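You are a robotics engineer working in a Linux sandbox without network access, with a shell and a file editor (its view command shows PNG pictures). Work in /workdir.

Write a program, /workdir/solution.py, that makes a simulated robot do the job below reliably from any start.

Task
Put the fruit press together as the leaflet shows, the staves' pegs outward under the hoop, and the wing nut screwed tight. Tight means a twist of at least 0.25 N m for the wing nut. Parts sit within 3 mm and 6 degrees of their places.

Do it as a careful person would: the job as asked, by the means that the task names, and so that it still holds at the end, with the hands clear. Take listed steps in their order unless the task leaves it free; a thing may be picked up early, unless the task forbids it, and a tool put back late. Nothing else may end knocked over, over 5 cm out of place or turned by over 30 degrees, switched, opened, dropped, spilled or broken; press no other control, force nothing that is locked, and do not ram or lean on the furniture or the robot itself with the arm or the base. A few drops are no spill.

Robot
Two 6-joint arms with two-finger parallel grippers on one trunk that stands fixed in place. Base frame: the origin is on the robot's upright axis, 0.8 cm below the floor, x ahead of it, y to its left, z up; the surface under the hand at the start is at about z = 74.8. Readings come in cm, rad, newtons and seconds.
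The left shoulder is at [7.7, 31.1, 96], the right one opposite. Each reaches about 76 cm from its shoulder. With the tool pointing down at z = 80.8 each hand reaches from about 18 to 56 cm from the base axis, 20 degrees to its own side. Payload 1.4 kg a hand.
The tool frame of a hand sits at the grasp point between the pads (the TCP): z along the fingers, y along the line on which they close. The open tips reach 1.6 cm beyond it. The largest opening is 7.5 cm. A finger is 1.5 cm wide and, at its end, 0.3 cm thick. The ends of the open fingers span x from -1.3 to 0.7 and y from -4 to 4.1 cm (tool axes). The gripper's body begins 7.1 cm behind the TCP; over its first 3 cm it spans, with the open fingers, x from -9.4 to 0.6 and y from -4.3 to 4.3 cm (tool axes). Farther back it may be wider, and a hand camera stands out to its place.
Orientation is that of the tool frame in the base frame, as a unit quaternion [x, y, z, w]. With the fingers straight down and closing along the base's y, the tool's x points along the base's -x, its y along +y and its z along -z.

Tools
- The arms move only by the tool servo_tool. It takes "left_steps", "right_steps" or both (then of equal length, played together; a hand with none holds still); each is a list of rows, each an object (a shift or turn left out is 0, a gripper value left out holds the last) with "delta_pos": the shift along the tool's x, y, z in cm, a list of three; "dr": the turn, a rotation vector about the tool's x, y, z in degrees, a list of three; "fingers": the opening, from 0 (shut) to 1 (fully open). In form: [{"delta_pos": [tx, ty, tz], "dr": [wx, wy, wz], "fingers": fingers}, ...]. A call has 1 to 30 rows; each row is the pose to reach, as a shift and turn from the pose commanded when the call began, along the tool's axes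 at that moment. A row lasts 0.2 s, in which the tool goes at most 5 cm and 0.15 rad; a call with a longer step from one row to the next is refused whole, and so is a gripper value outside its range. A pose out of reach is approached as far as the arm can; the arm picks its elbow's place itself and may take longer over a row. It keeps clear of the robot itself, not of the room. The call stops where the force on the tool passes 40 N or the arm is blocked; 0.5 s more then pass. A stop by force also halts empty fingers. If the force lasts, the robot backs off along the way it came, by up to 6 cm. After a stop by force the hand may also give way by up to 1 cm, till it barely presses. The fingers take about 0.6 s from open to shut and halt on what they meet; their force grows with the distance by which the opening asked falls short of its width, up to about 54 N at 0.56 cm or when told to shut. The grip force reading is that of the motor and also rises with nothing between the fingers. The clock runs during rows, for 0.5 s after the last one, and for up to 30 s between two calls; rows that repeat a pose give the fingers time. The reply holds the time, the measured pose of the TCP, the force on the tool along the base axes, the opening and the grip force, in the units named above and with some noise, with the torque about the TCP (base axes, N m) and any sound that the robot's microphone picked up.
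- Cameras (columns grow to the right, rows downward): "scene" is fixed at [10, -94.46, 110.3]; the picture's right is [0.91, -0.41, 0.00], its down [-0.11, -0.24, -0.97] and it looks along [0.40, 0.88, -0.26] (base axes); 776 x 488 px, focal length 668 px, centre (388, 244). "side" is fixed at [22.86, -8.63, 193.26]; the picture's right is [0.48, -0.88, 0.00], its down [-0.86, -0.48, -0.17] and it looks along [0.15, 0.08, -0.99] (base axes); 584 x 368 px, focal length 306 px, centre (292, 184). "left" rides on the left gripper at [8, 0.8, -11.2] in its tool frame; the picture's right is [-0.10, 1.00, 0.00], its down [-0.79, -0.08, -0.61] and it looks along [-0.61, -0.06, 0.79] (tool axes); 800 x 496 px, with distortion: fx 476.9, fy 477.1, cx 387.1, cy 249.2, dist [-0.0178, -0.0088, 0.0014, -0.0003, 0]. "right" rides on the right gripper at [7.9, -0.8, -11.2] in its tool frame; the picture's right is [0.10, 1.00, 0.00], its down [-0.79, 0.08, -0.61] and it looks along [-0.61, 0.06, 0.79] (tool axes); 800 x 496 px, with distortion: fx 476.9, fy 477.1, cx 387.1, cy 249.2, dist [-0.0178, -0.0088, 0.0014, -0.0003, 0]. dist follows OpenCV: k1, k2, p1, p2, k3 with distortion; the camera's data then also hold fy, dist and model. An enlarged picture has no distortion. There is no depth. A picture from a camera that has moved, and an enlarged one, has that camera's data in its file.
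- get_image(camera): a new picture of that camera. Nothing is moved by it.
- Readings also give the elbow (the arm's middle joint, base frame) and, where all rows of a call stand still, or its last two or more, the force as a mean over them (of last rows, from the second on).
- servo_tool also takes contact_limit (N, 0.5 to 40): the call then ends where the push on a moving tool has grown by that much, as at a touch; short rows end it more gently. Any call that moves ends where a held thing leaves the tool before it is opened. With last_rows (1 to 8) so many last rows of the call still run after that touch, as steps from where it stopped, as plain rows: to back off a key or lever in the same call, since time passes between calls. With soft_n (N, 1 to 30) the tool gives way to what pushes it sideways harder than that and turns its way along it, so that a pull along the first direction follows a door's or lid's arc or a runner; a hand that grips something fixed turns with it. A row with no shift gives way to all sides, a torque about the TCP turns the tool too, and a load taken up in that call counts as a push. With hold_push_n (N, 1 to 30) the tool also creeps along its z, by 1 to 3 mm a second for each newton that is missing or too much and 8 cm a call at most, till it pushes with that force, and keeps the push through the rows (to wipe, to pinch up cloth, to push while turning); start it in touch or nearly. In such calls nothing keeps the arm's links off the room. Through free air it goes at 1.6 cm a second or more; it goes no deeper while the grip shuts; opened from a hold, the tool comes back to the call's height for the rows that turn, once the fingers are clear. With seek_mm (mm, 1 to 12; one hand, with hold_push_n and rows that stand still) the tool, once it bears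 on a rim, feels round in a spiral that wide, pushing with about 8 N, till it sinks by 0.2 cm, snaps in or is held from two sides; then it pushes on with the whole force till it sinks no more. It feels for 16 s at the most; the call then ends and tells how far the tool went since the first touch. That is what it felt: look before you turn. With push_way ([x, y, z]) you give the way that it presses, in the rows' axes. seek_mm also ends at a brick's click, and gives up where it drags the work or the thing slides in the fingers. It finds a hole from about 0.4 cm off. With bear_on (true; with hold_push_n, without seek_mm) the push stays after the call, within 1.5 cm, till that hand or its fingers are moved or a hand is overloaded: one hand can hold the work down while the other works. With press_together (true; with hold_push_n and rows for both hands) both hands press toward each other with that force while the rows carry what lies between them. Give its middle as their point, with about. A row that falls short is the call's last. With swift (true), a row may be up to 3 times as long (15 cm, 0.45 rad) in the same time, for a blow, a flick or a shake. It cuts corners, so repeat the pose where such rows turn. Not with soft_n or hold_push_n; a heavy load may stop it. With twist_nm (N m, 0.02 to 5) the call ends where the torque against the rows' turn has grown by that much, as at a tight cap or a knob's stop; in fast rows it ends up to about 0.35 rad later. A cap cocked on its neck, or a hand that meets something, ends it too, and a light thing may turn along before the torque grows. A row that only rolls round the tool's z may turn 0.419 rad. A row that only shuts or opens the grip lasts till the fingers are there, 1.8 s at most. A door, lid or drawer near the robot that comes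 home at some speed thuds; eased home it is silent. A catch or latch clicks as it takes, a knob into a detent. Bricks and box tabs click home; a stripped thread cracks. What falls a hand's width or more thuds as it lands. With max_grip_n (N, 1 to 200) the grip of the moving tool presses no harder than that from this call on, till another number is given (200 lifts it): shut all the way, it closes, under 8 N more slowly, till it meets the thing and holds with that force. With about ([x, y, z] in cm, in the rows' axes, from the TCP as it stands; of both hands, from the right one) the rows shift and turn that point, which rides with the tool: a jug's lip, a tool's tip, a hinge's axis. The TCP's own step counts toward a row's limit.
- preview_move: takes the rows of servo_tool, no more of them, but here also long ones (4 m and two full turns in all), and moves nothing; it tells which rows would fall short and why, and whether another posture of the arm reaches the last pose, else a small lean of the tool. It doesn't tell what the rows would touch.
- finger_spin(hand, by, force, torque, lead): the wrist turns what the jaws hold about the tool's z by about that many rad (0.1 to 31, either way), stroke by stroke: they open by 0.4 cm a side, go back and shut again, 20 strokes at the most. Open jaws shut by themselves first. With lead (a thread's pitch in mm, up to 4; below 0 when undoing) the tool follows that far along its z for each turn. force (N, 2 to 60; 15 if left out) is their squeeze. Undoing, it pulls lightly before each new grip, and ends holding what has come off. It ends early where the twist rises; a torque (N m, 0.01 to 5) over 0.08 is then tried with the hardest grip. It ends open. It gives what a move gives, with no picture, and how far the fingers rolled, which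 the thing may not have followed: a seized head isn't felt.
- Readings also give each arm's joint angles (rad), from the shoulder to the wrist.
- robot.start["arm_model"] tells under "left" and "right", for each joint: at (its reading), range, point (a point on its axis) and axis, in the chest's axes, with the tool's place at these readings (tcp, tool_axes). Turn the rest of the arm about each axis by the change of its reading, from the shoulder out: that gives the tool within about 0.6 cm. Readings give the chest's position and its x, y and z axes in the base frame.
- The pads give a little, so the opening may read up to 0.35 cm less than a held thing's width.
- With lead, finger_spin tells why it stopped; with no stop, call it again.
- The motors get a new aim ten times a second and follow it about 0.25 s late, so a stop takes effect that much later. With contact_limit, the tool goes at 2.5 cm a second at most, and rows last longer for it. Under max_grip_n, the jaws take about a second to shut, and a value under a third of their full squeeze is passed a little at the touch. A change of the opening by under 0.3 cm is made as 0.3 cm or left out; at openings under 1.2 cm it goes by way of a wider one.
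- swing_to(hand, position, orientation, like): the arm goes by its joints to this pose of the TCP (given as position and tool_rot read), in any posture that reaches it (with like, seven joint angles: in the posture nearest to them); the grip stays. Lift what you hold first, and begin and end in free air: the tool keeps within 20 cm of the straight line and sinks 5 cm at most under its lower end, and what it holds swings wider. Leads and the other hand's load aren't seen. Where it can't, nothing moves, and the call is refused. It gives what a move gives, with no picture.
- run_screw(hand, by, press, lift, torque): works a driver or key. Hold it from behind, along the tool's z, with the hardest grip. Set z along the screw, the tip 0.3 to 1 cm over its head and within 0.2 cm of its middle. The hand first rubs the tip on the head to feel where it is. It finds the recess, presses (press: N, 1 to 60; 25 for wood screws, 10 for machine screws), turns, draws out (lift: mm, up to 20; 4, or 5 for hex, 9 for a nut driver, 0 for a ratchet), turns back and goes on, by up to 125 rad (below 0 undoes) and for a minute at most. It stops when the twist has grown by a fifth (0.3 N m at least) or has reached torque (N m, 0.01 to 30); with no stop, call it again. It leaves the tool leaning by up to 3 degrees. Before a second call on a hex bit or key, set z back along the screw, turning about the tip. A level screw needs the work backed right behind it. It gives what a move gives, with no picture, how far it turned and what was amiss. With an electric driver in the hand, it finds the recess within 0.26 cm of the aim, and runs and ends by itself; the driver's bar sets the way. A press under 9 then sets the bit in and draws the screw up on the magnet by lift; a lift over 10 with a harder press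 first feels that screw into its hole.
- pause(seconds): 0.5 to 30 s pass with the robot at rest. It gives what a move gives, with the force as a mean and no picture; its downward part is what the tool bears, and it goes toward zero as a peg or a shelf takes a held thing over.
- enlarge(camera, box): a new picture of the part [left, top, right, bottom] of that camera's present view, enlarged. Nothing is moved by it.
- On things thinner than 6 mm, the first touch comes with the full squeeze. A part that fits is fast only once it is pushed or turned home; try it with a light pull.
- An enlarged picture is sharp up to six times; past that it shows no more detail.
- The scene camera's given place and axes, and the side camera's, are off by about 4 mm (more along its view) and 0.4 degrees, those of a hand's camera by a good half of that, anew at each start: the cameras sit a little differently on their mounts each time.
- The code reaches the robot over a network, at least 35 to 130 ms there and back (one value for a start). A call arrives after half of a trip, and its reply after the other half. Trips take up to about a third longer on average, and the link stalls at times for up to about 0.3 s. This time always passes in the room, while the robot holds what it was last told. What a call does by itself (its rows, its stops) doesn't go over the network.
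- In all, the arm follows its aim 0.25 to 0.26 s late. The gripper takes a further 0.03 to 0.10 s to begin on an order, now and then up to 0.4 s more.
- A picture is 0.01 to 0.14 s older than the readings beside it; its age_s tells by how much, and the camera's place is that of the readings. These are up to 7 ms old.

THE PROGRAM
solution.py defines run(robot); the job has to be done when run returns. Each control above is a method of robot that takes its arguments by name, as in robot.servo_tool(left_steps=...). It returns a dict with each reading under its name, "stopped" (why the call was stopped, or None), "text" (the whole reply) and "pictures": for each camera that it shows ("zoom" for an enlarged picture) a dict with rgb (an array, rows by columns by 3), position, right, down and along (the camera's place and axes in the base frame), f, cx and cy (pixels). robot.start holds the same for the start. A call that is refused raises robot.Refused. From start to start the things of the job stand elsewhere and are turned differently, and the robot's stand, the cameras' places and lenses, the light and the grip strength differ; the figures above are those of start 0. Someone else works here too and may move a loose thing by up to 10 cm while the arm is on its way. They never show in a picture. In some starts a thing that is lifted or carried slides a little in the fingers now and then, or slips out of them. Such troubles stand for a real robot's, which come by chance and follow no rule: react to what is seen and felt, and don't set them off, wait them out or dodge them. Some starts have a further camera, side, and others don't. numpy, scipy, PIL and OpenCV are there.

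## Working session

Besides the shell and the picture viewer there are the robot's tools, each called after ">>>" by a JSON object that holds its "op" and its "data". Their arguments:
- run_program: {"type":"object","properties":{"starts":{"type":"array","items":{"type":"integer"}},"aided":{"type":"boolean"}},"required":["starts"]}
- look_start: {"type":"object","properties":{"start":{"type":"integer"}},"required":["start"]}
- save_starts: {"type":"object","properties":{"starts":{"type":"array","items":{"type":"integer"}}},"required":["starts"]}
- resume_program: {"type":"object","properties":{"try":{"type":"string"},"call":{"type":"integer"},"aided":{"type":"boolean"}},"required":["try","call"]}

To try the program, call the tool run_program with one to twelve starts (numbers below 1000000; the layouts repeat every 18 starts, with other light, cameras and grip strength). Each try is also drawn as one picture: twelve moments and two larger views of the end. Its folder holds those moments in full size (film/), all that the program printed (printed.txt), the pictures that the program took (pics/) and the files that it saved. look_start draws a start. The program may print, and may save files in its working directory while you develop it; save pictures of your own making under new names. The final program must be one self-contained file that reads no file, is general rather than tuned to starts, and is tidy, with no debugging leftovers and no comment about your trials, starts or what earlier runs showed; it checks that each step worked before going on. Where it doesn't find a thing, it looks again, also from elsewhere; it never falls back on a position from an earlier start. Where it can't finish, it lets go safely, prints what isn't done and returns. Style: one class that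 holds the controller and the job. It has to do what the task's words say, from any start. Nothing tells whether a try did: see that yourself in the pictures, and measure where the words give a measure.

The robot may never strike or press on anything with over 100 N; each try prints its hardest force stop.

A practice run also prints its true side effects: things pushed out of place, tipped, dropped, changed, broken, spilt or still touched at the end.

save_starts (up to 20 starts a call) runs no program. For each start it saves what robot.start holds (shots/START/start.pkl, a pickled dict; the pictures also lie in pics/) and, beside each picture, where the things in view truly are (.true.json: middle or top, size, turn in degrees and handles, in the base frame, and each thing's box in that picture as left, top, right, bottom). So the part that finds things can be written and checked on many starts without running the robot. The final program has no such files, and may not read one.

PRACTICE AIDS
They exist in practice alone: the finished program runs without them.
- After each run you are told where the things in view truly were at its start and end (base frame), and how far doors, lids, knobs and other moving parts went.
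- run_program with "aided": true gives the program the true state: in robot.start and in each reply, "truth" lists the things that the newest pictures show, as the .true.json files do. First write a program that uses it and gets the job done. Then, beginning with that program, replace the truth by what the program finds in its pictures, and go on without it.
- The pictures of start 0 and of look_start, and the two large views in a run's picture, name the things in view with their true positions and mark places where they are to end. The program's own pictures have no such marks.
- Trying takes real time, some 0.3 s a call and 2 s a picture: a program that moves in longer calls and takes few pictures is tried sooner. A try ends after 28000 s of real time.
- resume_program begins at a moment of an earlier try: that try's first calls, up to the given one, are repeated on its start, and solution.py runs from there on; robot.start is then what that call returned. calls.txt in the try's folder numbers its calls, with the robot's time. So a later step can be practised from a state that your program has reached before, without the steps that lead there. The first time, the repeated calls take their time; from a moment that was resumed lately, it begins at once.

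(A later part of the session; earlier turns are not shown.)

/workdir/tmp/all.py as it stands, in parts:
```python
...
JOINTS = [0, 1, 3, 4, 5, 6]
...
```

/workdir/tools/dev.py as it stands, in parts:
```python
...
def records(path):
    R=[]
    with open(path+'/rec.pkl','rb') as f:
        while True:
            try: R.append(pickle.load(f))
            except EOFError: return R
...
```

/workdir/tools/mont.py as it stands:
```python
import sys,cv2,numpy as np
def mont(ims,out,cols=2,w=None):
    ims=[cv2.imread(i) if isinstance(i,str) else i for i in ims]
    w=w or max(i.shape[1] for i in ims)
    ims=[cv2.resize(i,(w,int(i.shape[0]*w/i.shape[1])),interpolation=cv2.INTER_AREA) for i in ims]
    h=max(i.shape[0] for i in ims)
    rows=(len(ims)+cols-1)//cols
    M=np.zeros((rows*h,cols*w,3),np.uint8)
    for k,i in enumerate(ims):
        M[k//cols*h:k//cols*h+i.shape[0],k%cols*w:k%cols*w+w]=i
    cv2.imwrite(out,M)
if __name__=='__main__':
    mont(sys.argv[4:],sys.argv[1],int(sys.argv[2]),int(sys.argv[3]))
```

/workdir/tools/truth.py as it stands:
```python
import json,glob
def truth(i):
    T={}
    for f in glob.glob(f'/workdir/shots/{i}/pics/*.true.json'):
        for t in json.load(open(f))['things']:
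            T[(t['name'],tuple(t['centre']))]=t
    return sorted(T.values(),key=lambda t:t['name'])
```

```bash
cd /workdir && ./lg 028_start92 230 | grep -v "peg\|in hand\|down 0" | awk '/STOPPED None/{n++} n<4' | tail -40; ./lg 028_start93 200 | grep -v "peg\|in hand\|down 0" | sed -n '/before hoop/,$p' | head -70
```

```text
[378|201|152] plan beech block 5.8 [('r', [32.0, -23.0], 1, 2.2), ('r', [41.0, -8.0], 0, 2.2)]
[404|219|158]   try 0 aim [0. 0.] hover [-0.1   0.32  2.73] -> [-0.18 -0.05  1.44  0.27  0.29  0.28] [0.9, 0.3, 2.5]
[411|226|161]   LEFT beech block [-0.09  0.02 -0.01  0.63  0.45 -0.6 ]
[411|226|161] plan beech block 10.4 [('r', [59.0, -19.0], 20, 2.2), ('r', [37.0, -41.0], 20, 2.2), ('r', [37.0, -41.0], 0, 2.2), ('r', [40.0, -12.0], 0, 2.2)]
[440|243|165] plan beech block 5.8 [('r', [37.0, -41.0], 1, 2.2), ('r', [40.0, -12.0], 0, 2.2)]
[463|260|171]   try 0 aim [0. 0.] hover [ 0.05 -0.01  2.5 ] -> [-0.14  0.    1.45 -0.02  0.07 -0.04] [0.4, 0.1, 2.3]
[470|267|174]   LEFT beech block [-0.07 -0.14 -0.02  0.08  1.36 -0.13]
[470|267|174] CHECKPOINT before drilled block 267
[470|267|174] plan drilled block 4.5 [('r', [41.0, -55.0], 0, 3.4), ('r', [41.0, -10.0], 0, 3.4)]
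[498|285|180]   try 0 aim [0. 0.] hover [-0.03 -0.04  6.93] -> [-0.08  0.04  5.81 -0.09  0.08  0.09] [5.9, 4.4, 0.4]
[506|292|183]   LEFT drilled block [ 0.02 -0.06 -0.03  0.18  0.25  0.2 ]
[506|292|183] CHECKPOINT before stave 292
[506|292|183] plan stave 5.4 [('r', [32.0, -31.0], 0, 1.0), ('r', [46.0, -10.0], 0, 1.0)]
[533|309|189]   try 0 aim [0. 0.] hover [0.05 0.01 1.64] -> [ 0.01  0.05  0.58 -0.08 -0.04 -0.09] [8.4, 4.8, -0.7]
[540|316|192]   LEFT stave [ 0.04  0.02  0.03  0.18 -0.57 -0.28]
[540|316|192] plan stave 6.3 [('r', [30.0, 2.0], 10, 1.0), ('r', [45.0, -6.0], 10, 1.0)]
[565|331|198]   try 0 aim [0. 0.] hover [-0.06 -0.03  1.81] -> [ 0.06  0.04  0.69  0.15 -0.09 -0.17] [-0.9, 0.7, 2.1]
[572|338|201]   LEFT stave [ 0.04  0.01  0.03  0.07 -0.02  0.01]
[572|338|201] plan stave 8.1 [('r', [47.0, 6.0], 20, 1.0), ('r', [41.0, -4.0], 20, 1.0)]
[602|357|207]   try 0 aim [0. 0.] hover [-0.02 -0.03  1.8 ] -> [ 0.06  0.06  0.68  0.28  0.02 -0.16] [0.1, 0.1, 2.4]
[609|364|210]   LEFT stave [-0.02 -0.04  0.02 -0.27  0.39  0.06]
[609|364|210] plan stave 8.4 [('r', [27.0, 20.0], 20, 1.0), ('r', [44.0, -14.0], 20, 1.0)]
[614|365|210] STOPPED None ['right hand out of reach, approached as far as the arm can: row 12 (row 12: the arm would meet the other arm; short by 1.4 cm and 0.07 rad)'] [1.16 1.01 0.69 1.07 1.68 0.4 ]
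[614|365|210] plan stave 9.4 [('r', [27.0, 20.0], 20, 1.0), ('r', [44.0, -14.0], 20, 1.0)]
[614|365|210] swing right
[614|366|210] swing refused it found no way there; nothing moved
[616|367|210] STOPPED None ['right hand out of reach, approached as far as the arm can: row 1 (row 1: the arm would meet the other arm; short by 2.4 cm and 0.017 rad)'] [1.16 1.01 0.7  1.06 1.68 0.39]
[616|367|210] plan stave 10.3 [('l', [47.0, 37.0], 20, 1.0), ('l', [36.0, -14.0], 20, 1.0)]
[616|367|210] swing right
[616|368|210] swing refused it found no way there; nothing moved
[621|369|210] STOPPED None ['right hand out of reach, approached as far as the arm can: row 1 (row 1: the arm would meet the other arm; short by 2.7 cm and 0.052 rad)'] [1.16 1.01 0.69 1.06 1.68 0.39]
[621|369|210] swing right
[621|370|210] swing refused it found no way there; nothing moved
[626|371|210] swing left
[656|391|216]   try 0 aim [0. 0.] hover [0.07 0.08 1.61] -> [-0.01  0.11  1.35  0.63 -0.5   0.13] [5.9, -7.7, 3.5]
[668|400|219]   try 1 aim [ 0.   -0.04] hover [0.03 0.08 1.79] -> [ 0.04 -0.18  0.3   0.05  0.16 -0.15] [-2.3, 3.6, 1.3]
[675|407|222]   LEFT stave [ 0.02  0.02  0.03  0.01 -0.02  0.  ]
[675|407|222] plan stave 9.8 [('r', [27.0, 20.0], 30, 1.0), ('r', [44.0, -14.0], 30, 1.0)]
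[684|409|222] make way left [-2.6 -2.1 -3.9 -5.4 -6.3 -7. ] 1
[685|410|222] swing right
[869|531|251] CHECKPOINT before hoop 531
[869|531|251] plan hoop 8.6 [('l', [60.0, 34.0], 20, 1.4), ('l', [39.0, 11.0], 20, 1.4)]
[898|550|257]   try 0 aim [0. 0.] hover [-0.09  0.04  3.24] -> [ 0.14 -0.05  2.32 -0.42 -0.26 -0.09] [-0.8, 1.6, 2.3]
[904|557|260]   LEFT hoop [-0.14 -0.07  0.06  0.2  -0.43  0.53]
[904|557|260] CHECKPOINT before disc 557
[904|557|260] plan disc 9.0 [('r', [67.0, -13.0], 40, 5.4), ('r', [39.0, 11.0], 40, 5.4)]
[933|575|266]   try 0 aim [0. 0.] hover [-0.15 -0.07  3.55] -> [-0.02  0.05  2.17  0.04 -0.01  0.06] [0.4, 0.5, 0.5]
[940|582|269]   LEFT disc [-0.04  0.04  0.01 -0.    0.16  0.13]
[940|582|269] CHECKPOINT before nut 582
[940|582|269] nut [  34.07   -5.2     1.49    0.07   -0.46 -125.03] False
[940|582|269] plan wing nut 6.2 [('r', [53.0, -21.0], 30, 2.8), ('r', [39.0, 11.0], 30, 2.8)]
[975|603|275]   try 0 aim [0. 0.] hover [ 0.03 -0.26  0.88] -> [ 0.06  0.04 -0.02  0.13  0.09 -0.42] [0.3, 0.9, 1.5]
[981|605|275]   stroke 0.8 [ -0.07  -0.03  15.69   0.06   0.02 -74.32] J6 0.41 [-5.9, -7.4, -2.1] [-0.08, 0.03, 0.14] 2.64
[986|611|278] nut [ -0.01  -0.02  15.73  -0.78  -0.05 -74.55] False
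[1005|617|279] STOPPED stopped in row 18 (left hand): the torque grew by the amount asked; the commanded pose is now the measured one [] [ 0.63  0.48  1.55  1.07  1.58 -1.14]
[1005|617|279]   stroke 2.9 [  0.01  -0.06  15.69  -0.96  -0.17 157.02] J6 -1.14 [-0.4, 2.3, -2.5] [0.24, 0.82, -0.06] 2.64
[1006|618|279]   tighten -1.126 -0.03 [0.2, 1.5, -3.0] [0.23, 0.75, 0.01] 2.64
[1007|619|279]   tighten -1.128 -0.047 [1.6, 0.0, -2.9] [0.2, 0.69, 0.0] 2.64
[1008|620|279]   tighten -1.13 -0.064 [1.4, -0.2, -2.3] [0.12, 0.49, 0.1] 2.64
[1009|621|279]   tighten -1.143 -0.07 [0.7, -1.7, -1.0] [-0.01, -0.12, 0.1] 2.64
[1010|622|279]   tighten -1.159 -0.074 [0.9, -0.7, -0.2] [-0.08, -0.27, 0.08] 2.64
[1012|623|279]   tighten -1.176 -0.076 [0.8, -1.2, 0.6] [-0.22, -0.33, 0.11] 2.64
[1013|624|279]   tighten -1.197 -0.074 [-1.4, 0.1, 1.2] [-0.21, -0.44, 0.09] 2.64
[1014|625|279]   tighten -1.213 -0.078 [1.3, -2.2, 2.2] [-0.29, -0.53, 0.07] 2.64
[1015|626|279]   tighten -1.229 -0.081 [1.8, -2.8, 3.2] [-0.29, -0.54, 0.08] 2.64
[1016|627|279]   tighten -1.251 -0.078 [1.7, -2.0, 4.2] [-0.34, -0.6, 0.09] 2.64
[1017|628|279]   tighten -1.264 -0.085 [0.9, -1.8, 3.1] [-0.37, -0.6, 0.1] 2.64
[1019|629|279]   tighten -1.295 -0.074 [3.3, -4.3, 2.5] [-0.2, -0.43, 0.1] 2.64
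[1020|630|279]   tighten -1.318 -0.07 [2.0, -2.7, 1.8] [-0.07, -0.23, 0.11] 2.64
[1021|631|279]   tighten -1.325 -0.083 [0.9, -2.0, 2.4] [-0.3, -0.5, 0.08] 2.64
[1022|632|279]   tighten -1.354 -0.074 [2.2, -1.1, 2.0] [-0.17, -0.34, 0.07] 2.64
[1027|638|282] nut [  0.01   0.    15.66  -0.36  -0.85 145.46] False
[1027|638|282] swing left
[1050|647|283]   stroke 3.14 [  0.13  -0.09  15.7    0.07  -0.73 -33.35] J6 -1.33 [4.7, -3.6, 1.7] [0.05, 0.01, 0.13] 2.64
[1055|653|286] nut [  0.01   0.02  15.56   0.77  -0.46 -32.97] False
[1077|661|287]   stroke 3.14 [  0.16  -0.13  15.62  -1.18   0.18 146.29] J6 -1.32 [3.8, -3.2, 0.4] [-0.02, 0.04, 0.07] 2.64
[1082|667|290] nut [  0.02   0.01  15.47  -0.57  -0.82 146.65] False
[1105|676|291]   stroke 3.14 [  0.15  -0.1   15.51  -0.08  -0.69 -30.95] J6 -1.29 [3.6, -2.4, 0.5] [-0.13, -0.14, 0.1] 2.64
[1110|682|294] nut [  0.01   0.01  15.39   0.64  -0.34 -30.85] False
[1132|692|295]   stroke 3.14 [  0.17  -0.12  15.38  -1.18   0.55 148.95] J6 -1.28 [5.7, -3.8, 1.0] [-0.06, 0.04, 0.08] 2.64
[1137|698|298] nut [  0.01   0.01  15.3   -0.49  -0.95 148.74] False
[1158|706|299]   stroke 3.14 [  0.14  -0.13  15.41  -0.31  -0.85 -29.57] J6 -1.27 [4.6, -4.1, 0.4] [-0.07, -0.17, 0.13] 2.64
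[1163|712|302] nut [  0.02   0.01  15.22   0.81  -0.32 -29.24] False
[1183|720|303]   stroke 3.14 [  0.08  -0.01  15.29  -0.68   0.21 150.64] J6 -1.25 [4.4, -4.8, -0.3] [0.21, -0.07, 0.11] 2.64
[1188|726|306] nut [  0.     0.01  15.14  -0.29  -0.83 150.95] False
[1205|735|307] STOPPED stopped in row 4 (left hand): the torque grew by the amount asked; the commanded pose is now the measured one [] [0.42 0.46 1.6  1.06 1.59 1.5 ]
[1205|735|307]   stroke 3.14 [  0.04  -0.05  15.15   0.16   0.17 139.87] J6 1.50 [2.3, 0.2, 3.3] [-0.32, -0.57, -0.04] 2.64
[1206|736|307]   tighten 1.509 -0.031 [5.1, -0.9, 2.7] [-0.13, -0.25, -0.05] 2.64
[1207|737|307]   tighten 1.508 -0.049 [3.9, -1.8, 2.8] [-0.15, -0.26, 0.03] 2.64
[1208|738|307]   tighten 1.503 -0.064 [2.1, -0.7, 3.4] [0.01, -0.09, 0.12] 2.64
[1209|739|307]   tighten 1.492 -0.072 [0.0, 0.5, 0.7] [0.19, 0.19, 0.1] 2.64
[1211|740|307]   tighten 1.472 -0.072 [-1.4, -1.1, -0.1] [0.35, 0.37, 0.11] 2.64
[1212|741|307]   tighten 1.454 -0.074 [-1.7, -1.4, 0.6] [0.38, 0.42, 0.08] 2.64
[1213|742|307]   tighten 1.438 -0.078 [-1.0, -1.1, -0.1] [0.39, 0.54, 0.06] 2.64
[1214|743|307]   tighten 1.42 -0.079 [-0.4, -1.4, 0.1] [0.45, 0.59, 0.1] 2.64
[1215|744|307]   tighten 1.397 -0.076 [-3.8, -0.6, -0.4] [0.48, 0.54, 0.1] 2.64
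[1216|745|307]   tighten 1.38 -0.078 [-2.9, 0.3, -0.1] [0.46, 0.57, 0.07] 2.64
[1217|746|307]   tighten 1.362 -0.08 [-3.4, 0.7, 0.2] [0.45, 0.58, 0.11] 2.64
[1219|747|307]   tighten 1.343 -0.08 [-3.9, -1.1, 0.3] [0.5, 0.56, 0.13] 2.64
[1220|748|307]   tighten 1.323 -0.079 [-3.1, 0.0, 1.0] [0.54, 0.64, 0.08] 2.64
[1221|749|307]   tighten 1.306 -0.082 [-3.9, -0.1, 0.3] [0.48, 0.61, 0.11] 2.64
[1222|750|307]   tighten 1.287 -0.083 [-2.5, 0.0, 0.5] [0.55, 0.63, 0.1] 2.64
[1227|756|310] nut [  0.02  -0.03  15.17  -0.06   0.18 128.82] False
[1227|756|310] swing left
[1242|764|311]   stroke 3.14 [  0.09   0.03  15.18   0.01  -0.74 -49.96] J6 -1.62 [7.6, -4.1, 1.1] [0.12, 0.56, 0.13] 2.64
[1247|770|314] nut [  0.     0.01  15.05   0.95  -0.08 -49.91] False
[1267|777|315]   stroke 3.14 [  0.1    0.01  15.17  -0.86   0.08 129.47] J6 -1.62 [5.9, -3.5, 1.7] [-0.18, 0.34, 0.07] 2.64
[1272|783|318] nut [  0.01   0.    14.96  -0.82  -0.63 129.68] False
[1291|791|319]   stroke 3.14 [  0.13  -0.02  15.09  -0.38  -0.96 -48.82] J6 -1.61 [3.9, -3.0, 0.6] [-0.2, 0.04, 0.07] 2.64
[1296|797|322] nut [  0.01   0.01  14.86   0.56  -0.73 -48.66] False
```

View /workdir/runs/028_start92/film.png

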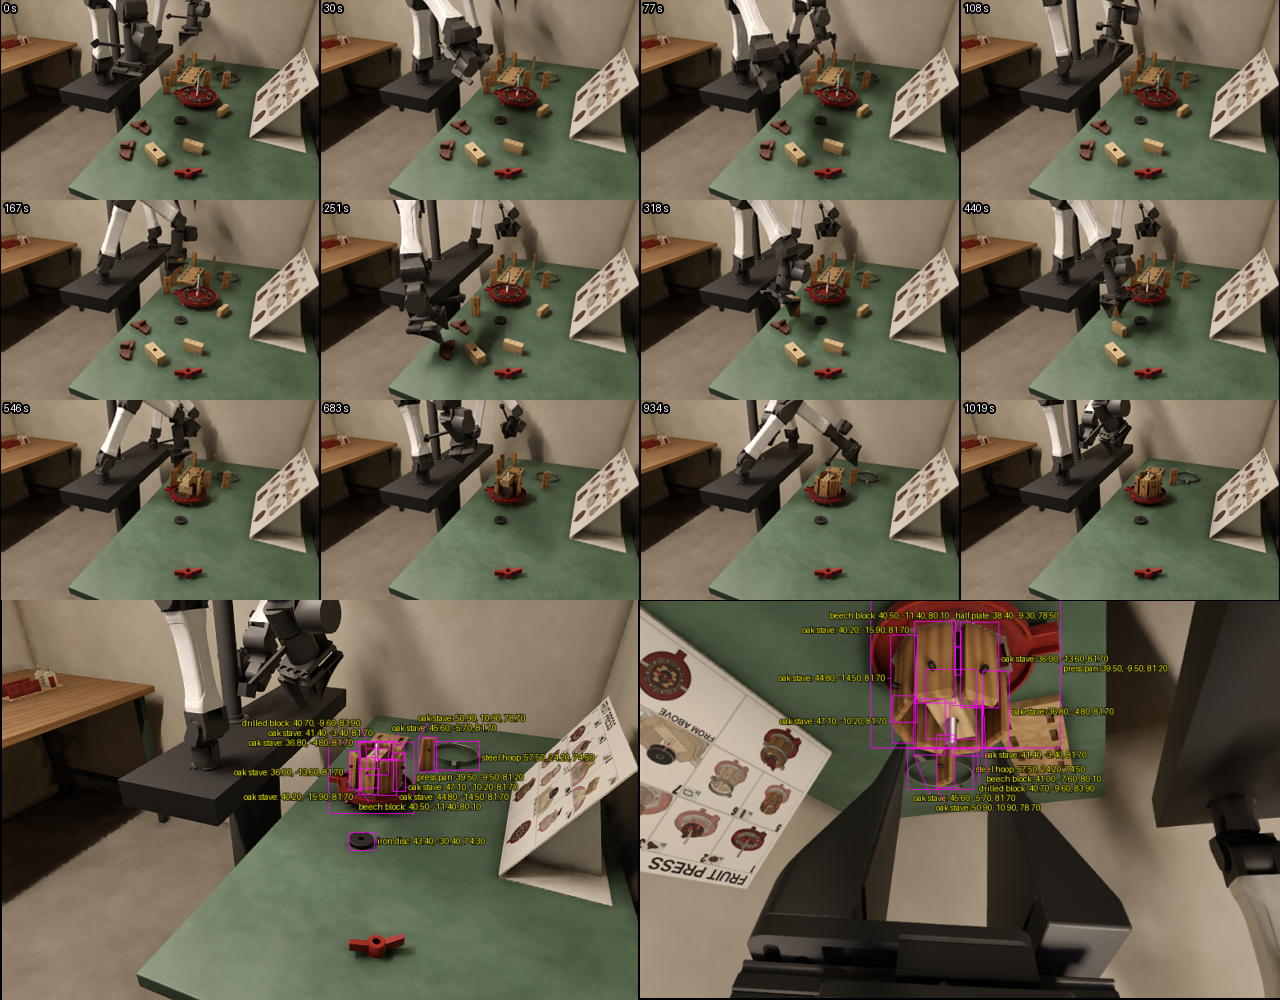

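```bash
cd /workdir && ./lg 028_start92 250 | grep -v "peg\|in hand\|down 0\|try" | sed -n '/^\[675/,$p' | sed 's/hand out of reach, approached as far as the arm can//' | head -60; grep -n "route\|follow" runs/028_start92/log.txt | sed -n '/^[0-9]*:\[609/,/^[0-9]*:\[626/p' | cut -c1-200
```

```text
[675|407|222]   LEFT stave [ 0.02  0.02  0.03  0.01 -0.02  0.  ]
[675|407|222] plan stave 9.8 [('r', [27.0, 20.0], 30, 1.0), ('r', [44.0, -14.0], 30, 1.0)]
[684|409|222] make way left [-2.6 -2.1 -3.9 -5.4 -6.3 -7. ] 1
[685|410|222] swing right
[691|412|222] STOPPED None ['right : row 19 (row 19: the arm would meet the other arm; short by 1.6 cm and 0.052 rad)'] [1.07 0.75 1.29 0.66 1.47 0.06]
[691|412|222] plan stave 10.5 [('l', [26.0, 30.0], 0, 1.0), ('l', [28.0, 0.0], 0, 1.0), ('r', [28.0, 0.0], 10, 1.0), ('r', [44.0, -14.0], 10, 1.0)]
[691|412|222] swing right
[691|413|222] swing refused it found no way there; nothing moved
[698|414|222] swing left
[727|432|226] plan stave 5.9 [('r', [28.0, -0.0], 10, 1.0), ('r', [44.0, -14.0], 10, 1.0)]
[735|434|226] swing right
[769|460|235]   LEFT stave [ 0.06  0.01  0.03  0.05 -0.08 -0.13]
[769|460|235] plan stave 11.0 [('l', [33.0, 38.0], 0, 1.0), ('l', [28.0, 0.0], 0, 1.0), ('r', [28.0, 0.0], 10, 1.0), ('r', [37.0, -5.0], 10, 1.0)]
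[798|476|239] plan stave 6.5 [('r', [28.0, 0.0], 10, 1.0), ('r', [37.0, -5.0], 10, 1.0)]
[835|501|248]   LEFT stave [ 0.   -0.02  0.04  0.01  0.21 -0.  ]
[835|501|248] plan stave 11.0 [('r', [27.0, 20.0], 30, 1.0), ('r', [40.0, -16.0], 30, 1.0)]
[835|501|248] make way left [-2.7 -2.4 -4.1 -5.3 -6.7 -7. ] 1
[842|503|248] STOPPED None ['right : row 12 (row 12: the arm would meet the other arm; short by 3.3 cm and 0.052 rad)'] [1.06 0.84 1.13 0.73 1.72 0.2 ]
[842|503|248] plan stave 11.5 [('r', [27.0, 20.0], 20, 1.0), ('r', [40.0, -16.0], 20, 1.0)]
[842|503|248] swing left
[842|504|248] swing refused it found no way there; nothing moved
[844|505|248] STOPPED None ['left : row 1 (row 1: the arm would meet the other arm; short by 0.6 cm and 0.07 rad)'] [-0.19  0.11  2.3   1.33  0.32  0.69]
[844|505|248] make way left [-3.7 -5.4 -5.5 -6.4 -5.4 -2.7] 5
[844|505|248] swing left
[844|506|248] swing refused it found no way there; nothing moved
[849|507|248] swing right
[852|509|248] STOPPED None ['right : row 8 (row 8: the arm would meet the other arm; short by 3.2 cm and 0.035 rad)'] [1.1  0.98 0.69 0.97 1.64 0.24]
[852|509|248] plan stave 11.3 [('r', [27.0, 20.0], 30, 1.0), ('r', [40.0, -16.0], 30, 1.0)]
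[852|509|248] make way left [-3.9  0.5  5.7 10.8 11.3 11.8] 3
[852|509|248] swing left
[856|511|248] STOPPED None ["left : row 7 (row 7: the arm would meet the robot's body; short by 1.7 cm and 0.07 rad)"] [1.72 0.11 2.28 1.36 0.32 0.68]
[856|511|248] swing right
[891|536|255]   LEFT stave [ 0.01  0.04  0.04  0.11 -0.16 -0.4 ]
[891|536|255] plan stave 8.6 [('l', [58.0, 9.0], 30, 1.0), ('l', [35.0, -9.0], 30, 1.0)]
[895|537|255] swing left
[897|539|255] STOPPED stopped in row 2 (left hand): the arm was blocked (arm near the robot's body); the commanded pose is now the measured one ["left : row 2 (row 2: the arm would meet the robot's b
[897|539|255] plan stave 10.3 [('l', [58.0, 9.0], 30, 1.0), ('l', [35.0, -9.0], 30, 1.0)]
[897|539|255] swing left
[899|541|255] STOPPED None ["left : row 1 (row 1: the arm would meet the robot's body; short by 0.7 cm and 0.017 rad)"] [1.67 0.15 2.22 1.36 0.38 0.68]
[899|541|255] plan stave 10.2 [('l', [58.0, 9.0], 30, 1.0), ('l', [35.0, -9.0], 30, 1.0)]
[899|541|255] swing left
[901|543|255] STOPPED None ["left : row 1 (row 1: the arm would meet the robot's body; short by 2.2 cm and 0.07 rad)"] [1.67 0.15 2.22 1.36 0.38 0.68]
[901|543|255] plan stave 17.0 [('r', [58.0, 9.0], 50, 1.0), ('r', [50.0, 11.0], 50, 1.0), ('l', [50.0, 11.0], 10, 1.0), ('l', [35.0, -9.0], 10, 1.0)]
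[901|543|255] swing left
[903|545|255] STOPPED None ["left : row 1 (row 1: the arm would meet the robot's body; short by 1.5 cm and 0.07 rad)"] [1.67 0.15 2.22 1.36 0.38 0.68]
[903|545|255] swing left
[905|547|255] STOPPED None ["left : row 1 (row 1: the arm would meet the robot's body; short by 1.0 cm and 0.087 rad)"] [1.67 0.15 2.22 1.36 0.38 0.68]
[905|547|255] swing left
[906|549|255] STOPPED None ["left : row 1 (row 1: the arm would meet the robot's body; short by 0.5 cm and 0.07 rad)"] [1.67 0.15 2.22 1.36 0.38 0.68]
[906|549|255] swing right
[933|567|259] plan stave 5.9 [('l', [50.0, 11.0], 10, 1.0), ('l', [35.0, -9.0], 10, 1.0)]
[937|568|259] swing left
[939|570|259] STOPPED None ["left : row 1 (row 1: the arm would meet the robot's body; short by 2.4 cm and 0.07 rad)"] [1.67 0.15 2.22 1.36 0.38 0.68]
[939|570|259] plan stave 9.0 [('l', [50.0, 11.0], 20, 1.0), ('l', [35.0, -9.0], 20, 1.0)]
[939|570|259] swing left
[941|572|259] STOPPED None ["left : row 1 (row 1: the arm would meet the robot's body; short by 2.4 cm and 0.07 rad)"] [1.67 0.15 2.22 1.36 0.38 0.68]
[941|572|259] plan stave 8.7 [('l', [50.0, 11.0], 30, 1.0), ('l', [35.0, -9.0], 30, 1.0)]
[941|572|259] swing left
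[943|574|259] STOPPED None ["left : row 1 (row 1: the arm would meet the robot's body; short by 2.5 cm and 0.07 rad)"] [1.67 0.15 2.22 1.36 0.38 0.68]
[943|574|259] plan stave 8.6 [('l', [50.0, 11.0], 10, 1.0), ('l', [35.0, -9.0], 10, 1.0)]
828:[609|361|207]    follow right [-4. -0. -3. -1. -1. -3.] [ -6. -37. -20.  17.  -6. -13.] [ 0.17 -0.08  0.09]
836:[609|364|210]    route 0.2 0.0 -3.81 [ 1.6 -5.7]
838:[614|365|210]    follow right [-32. -16.  17.  29.   5.  60.] [  5.  24.  16. -19.  14. -13.] [ 1.08 -1.36  0.28]
842:[614|366|210]    route 0.2 0.0 -4.16 [-4.2 -5.7]
844:[616|367|210]    follow right [-33. -17.  18.  22.   5.  55.] [  5.  24. -20. -19. -15.  11.] [ 1.22 -1.27  0.3 ]
848:[616|368|210]    route 0.06 0.84 -4.19 [-4.2  5.3]
850:[621|369|210]    follow right [ 1447.  1132. -1062.  -328.   659.  1694.] [ -5. -37.  16.  17.  14. -13.] [ -3.12  50.31 -14.96]
853:[621|370|210]    route 0.06 0.84 -4.19 [-4.2  5.3]
854:[626|371|210]    follow right [ 36. -22.  19. -50.  31.  44.] [ -5. -37.  16.  17. -15. -12.] [ 0.23  0.18 -0.49]
```

```bash
cd /workdir && cat > tmp/t1.py <<'E'
from dev import *
R=records('runs/028_start92')
last=None
for i,(n,k,r) in enumerate(R):
    if isinstance(r,dict) and 'left_position' in r and n!='get_image' and (600<r['t']<630 or 670<r['t']<700 or 935<r['t']<965):
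        print(i,n,[a[:1] for a in k if 'steps' in a],[len(v) for a,v in k.items() if 'steps' in a],r['t'],np.round(r['left_position']),np.round(r['left_joint angles'],2)[JOINTS],np.round(r['right_position']),np.round(r['right_joint angles'],2)[JOINTS],'X' if 'out of reach' in r['text'] else '')
E
./py tmp/t1.py
```

```text
356 servo_tool ['r'] [5] 600.4 [ 29.  22. 102.] [-0.44  0.12  2.29  1.35  0.34  0.67] [41. -3. 88.] [0.69 0.53 1.56 0.75 1.81 0.8 ] 
357 servo_tool ['r'] [7] 602.3 [ 29.  22. 102.] [-0.44  0.12  2.29  1.35  0.34  0.67] [41. -3. 87.] [0.68 0.54 1.59 0.7  1.81 0.8 ] 
358 servo_tool ['r'] [6] 604.1 [ 29.  22. 102.] [-0.44  0.12  2.29  1.35  0.34  0.67] [41. -3. 86.] [0.69 0.55 1.6  0.68 1.81 0.8 ] 
359 servo_tool ['r'] [3] 605.4 [ 29.  22. 102.] [-0.44  0.12  2.29  1.35  0.34  0.67] [41. -3. 86.] [0.69 0.55 1.6  0.69 1.81 0.8 ] 
360 servo_tool ['r'] [3] 606.8 [ 29.  22. 102.] [-0.44  0.12  2.29  1.35  0.34  0.67] [41. -3. 86.] [0.69 0.55 1.6  0.69 1.81 0.8 ] 
361 servo_tool ['r'] [9] 609.2 [ 29.  22. 102.] [-0.44  0.12  2.29  1.35  0.34  0.67] [41. -3. 91.] [0.68 0.5  1.48 0.85 1.81 0.8 ] 
365 servo_tool ['r'] [15] 614.3 [ 29.  22. 102.] [-0.44  0.12  2.29  1.35  0.34  0.67] [28. 20. 89.] [1.17 1.01 0.7  1.07 1.68 0.4 ] X
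367 servo_tool ['r'] [15] 616.4 [ 29.  22. 102.] [-0.44  0.12  2.29  1.35  0.34  0.67] [28. 20. 89.] [1.16 1.01 0.7  1.06 1.68 0.39] X
369 servo_tool ['r'] [17] 621.7 [ 29.  22. 102.] [-0.44  0.12  2.29  1.35  0.34  0.67] [28. 20. 89.] [1.16 1.01 0.7  1.06 1.68 0.39] X
371 servo_tool ['r'] [16] 626.0 [ 29.  22. 101.] [-0.44  0.12  2.29  1.35  0.34  0.68] [ 25. -29. 101.] [-0.42 -0.26  2.    1.37  0.9  -0.43] 
372 swing_to [] [] 626.9 [ 29.  22. 101.] [-0.44  0.12  2.29  1.35  0.34  0.68] [ 25. -29. 101.] [-0.42 -0.26  2.    1.37  0.9  -0.43] 
401 servo_tool ['l'] [6] 670.2 [ 36. -14.  86.] [0.97 0.91 0.98 0.87 1.6  0.07] [ 25. -29. 101.] [-0.42 -0.26  2.    1.37  0.9  -0.43] 
402 servo_tool ['l'] [3] 671.4 [ 36. -14.  87.] [0.97 0.91 0.98 0.88 1.6  0.07] [ 25. -29. 101.] [-0.42 -0.26  2.    1.37  0.9  -0.43] 
403 servo_tool ['l'] [3] 672.6 [ 36. -14.  87.] [0.97 0.91 0.98 0.88 1.6  0.07] [ 25. -29. 101.] [-0.42 -0.26  2.    1.37  0.9  -0.43] 
404 servo_tool ['l'] [9] 675.0 [ 36. -13.  91.] [0.97 0.91 0.8  1.06 1.6  0.07] [ 25. -29. 101.] [-0.42 -0.26  2.    1.37  0.9  -0.43] 
408 servo_tool ['l'] [20] 683.0 [ 29.  21. 101.] [-0.33  0.15  2.17  1.35  0.43  0.64] [ 25. -29. 101.] [-0.42 -0.26  2.    1.37  0.9  -0.43] 
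409 servo_tool ['l'] [3] 684.2 [ 28.  22. 102.] [-0.43  0.09  2.3   1.36  0.33  0.69] [ 25. -29. 101.] [-0.42 -0.26  2.    1.37  0.9  -0.43] 
410 servo_tool ['l'] [4] 685.7 [ 26.  17. 102.] [-0.19  0.08  2.3   1.35  0.32  0.71] [ 25. -29. 101.] [-0.42 -0.26  2.    1.37  0.9  -0.43] 
411 swing_to [] [] 686.5 [ 26.  17. 102.] [-0.18  0.08  2.3   1.35  0.32  0.71] [ 25. -29. 101.] [-0.41 -0.26  2.    1.37  0.9  -0.43] 
412 servo_tool ['r'] [20] 691.1 [ 26.  17. 102.] [-0.18  0.08  2.3   1.35  0.32  0.71] [29. 15. 86.] [1.07 0.74 1.3  0.66 1.48 0.06] X
414 servo_tool ['r'] [15] 698.9 [ 26.  17. 102.] [-0.18  0.08  2.3   1.35  0.32  0.71] [ 30. -32. 103.] [-0.29 -0.25  1.85  1.35  1.03 -1.25] 
415 swing_to [] [] 699.7 [ 26.  17. 102.] [-0.19  0.08  2.3   1.35  0.32  0.71] [ 30. -32. 103.] [-0.29 -0.25  1.85  1.35  1.03 -1.26] 
568 servo_tool ['r'] [15] 937.9 [-12.  13. 101.] [1.67 0.15 2.22 1.36 0.38 0.68] [ 32. -32. 103.] [-0.28 -0.13  1.74  1.39  1.04 -1.29] 
569 swing_to [] [] 938.7 [-12.  13. 101.] [1.67 0.15 2.22 1.36 0.38 0.68] [ 31. -32. 103.] [-0.28 -0.14  1.75  1.4   1.03 -1.3 ] 
570 servo_tool ['l'] [20] 939.6 [-12.  13. 101.] [1.67 0.15 2.22 1.36 0.38 0.68] [ 31. -32. 103.] [-0.28 -0.14  1.75  1.4   1.03 -1.3 ] X
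571 swing_to [] [] 940.5 [-12.  13. 101.] [1.67 0.15 2.22 1.36 0.38 0.68] [ 31. -32. 103.] [-0.28 -0.14  1.75  1.4   1.03 -1.3 ] 
572 servo_tool ['l'] [20] 941.4 [-12.  13. 101.] [1.67 0.15 2.22 1.36 0.38 0.68] [ 31. -32. 103.] [-0.28 -0.14  1.75  1.4   1.03 -1.3 ] X
573 swing_to [] [] 942.6 [-12.  13. 101.] [1.67 0.15 2.22 1.36 0.38 0.68] [ 31. -32. 103.] [-0.28 -0.14  1.75  1.4   1.03 -1.3 ] 
574 servo_tool ['l'] [20] 943.4 [-12.  13. 101.] [1.67 0.15 2.22 1.36 0.38 0.68] [ 31. -32. 103.] [-0.28 -0.14  1.75  1.4   1.03 -1.3 ] X
575 swing_to [] [] 944.6 [-12.  13. 101.] [1.67 0.15 2.22 1.36 0.38 0.68] [ 31. -32. 103.] [-0.28 -0.14  1.75  1.4   1.03 -1.3 ] 
576 servo_tool ['l'] [20] 945.5 [-12.  13. 101.] [1.67 0.15 2.22 1.36 0.38 0.68] [ 31. -32. 103.] [-0.28 -0.14  1.75  1.4   1.03 -1.3 ] X
577 swing_to [] [] 946.4 [-12.  13. 101.] [1.67 0.15 2.22 1.36 0.38 0.68] [ 31. -32. 103.] [-0.28 -0.14  1.75  1.4   1.03 -1.3 ] 
578 servo_tool ['l'] [20] 947.2 [-12.  13. 101.] [1.67 0.15 2.22 1.36 0.38 0.68] [ 31. -32. 103.] [-0.28 -0.14  1.75  1.4   1.03 -1.3 ] X
579 swing_to [] [] 948.4 [-12.  13. 101.] [1.67 0.15 2.22 1.36 0.38 0.68] [ 31. -32. 103.] [-0.28 -0.14  1.75  1.4   1.03 -1.3 ] 
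580 servo_tool ['l'] [20] 949.5 [-12.  13. 101.] [1.67 0.15 2.22 1.36 0.38 0.68] [ 31. -32. 103.] [-0.28 -0.14  1.75  1.4   1.03 -1.3 ] X
581 swing_to [] [] 950.6 [-12.  13. 101.] [1.67 0.15 2.22 1.36 0.38 0.68] [ 31. -32. 103.] [-0.28 -0.14  1.75  1.4   1.03 -1.3 ] 
582 servo_tool ['l'] [20] 951.5 [-12.  13. 101.] [1.67 0.15 2.22 1.36 0.38 0.68] [ 31. -32. 103.] [-0.28 -0.14  1.75  1.4   1.03 -1.3 ] X
583 swing_to [] [] 952.4 [-12.  13. 101.] [1.67 0.15 2.22 1.36 0.38 0.68] [ 31. -32. 103.] [-0.28 -0.14  1.75  1.4   1.03 -1.3 ] 
584 servo_tool ['l'] [20] 953.3 [-12.  13. 101.] [1.67 0.15 2.22 1.36 0.38 0.68] [ 31. -32. 103.] [-0.28 -0.14  1.75  1.4   1.03 -1.3 ] X
585 swing_to [] [] 954.5 [-12.  13. 101.] [1.67 0.15 2.22 1.36 0.38 0.68] [ 31. -32. 103.] [-0.28 -0.14  1.75  1.4   1.03 -1.3 ] 
586 servo_tool ['l'] [20] 955.3 [-12.  13. 101.] [1.67 0.15 2.22 1.36 0.38 0.68] [ 31. -32. 103.] [-0.28 -0.14  1.75  1.4   1.03 -1.3 ] X
587 swing_to [] [] 956.4 [-12.  13. 101.] [1.67 0.15 2.22 1.36 0.38 0.68] [ 31. -32. 103.] [-0.28 -0.14  1.75  1.4   1.03 -1.3 ] 
588 servo_tool ['l'] [20] 957.3 [-12.  13. 101.] [1.67 0.15 2.22 1.36 0.38 0.68] [ 31. -32. 103.] [-0.28 -0.14  1.75  1.4   1.03 -1.3 ] X
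589 swing_to [] [] 958.4 [-12.  13. 101.] [1.67 0.15 2.22 1.36 0.38 0.68] [ 31. -32. 103.] [-0.28 -0.14  1.75  1.4   1.03 -1.3 ] 
590 servo_tool ['l'] [20] 959.3 [-12.  13. 101.] [1.67 0.15 2.22 1.36 0.38 0.68] [ 31. -32. 103.] [-0.28 -0.14  1.75  1.4   1.03 -1.3 ] X
591 swing_to [] [] 960.5 [-12.  13. 101.] [1.67 0.15 2.22 1.36 0.38 0.68] [ 31. -32. 103.] [-0.28 -0.14  1.75  1.4   1.03 -1.3 ] 
592 servo_tool ['l'] [20] 961.3 [-12.  13. 101.] [1.67 0.15 2.22 1.36 0.38 0.68] [ 31. -32. 103.] [-0.28 -0.14  1.75  1.4   1.03 -1.3 ] X
593 swing_to [] [] 962.5 [-12.  13. 101.] [1.67 0.15 2.22 1.36 0.38 0.68] [ 31. -32. 103.] [-0.28 -0.14  1.75  1.4   1.03 -1.3 ] 
594 servo_tool ['l'] [20] 963.3 [-12.  13. 101.] [1.67 0.15 2.22 1.36 0.38 0.68] [ 31. -32. 103.] [-0.28 -0.14  1.75  1.4   1.03 -1.3 ] X
595 swing_to [] [] 964.5 [-12.  13. 101.] [1.67 0.15 2.22 1.36 0.38 0.68] [ 31. -32. 103.] [-0.28 -0.14  1.75  1.4   1.03 -1.3 ] 
```

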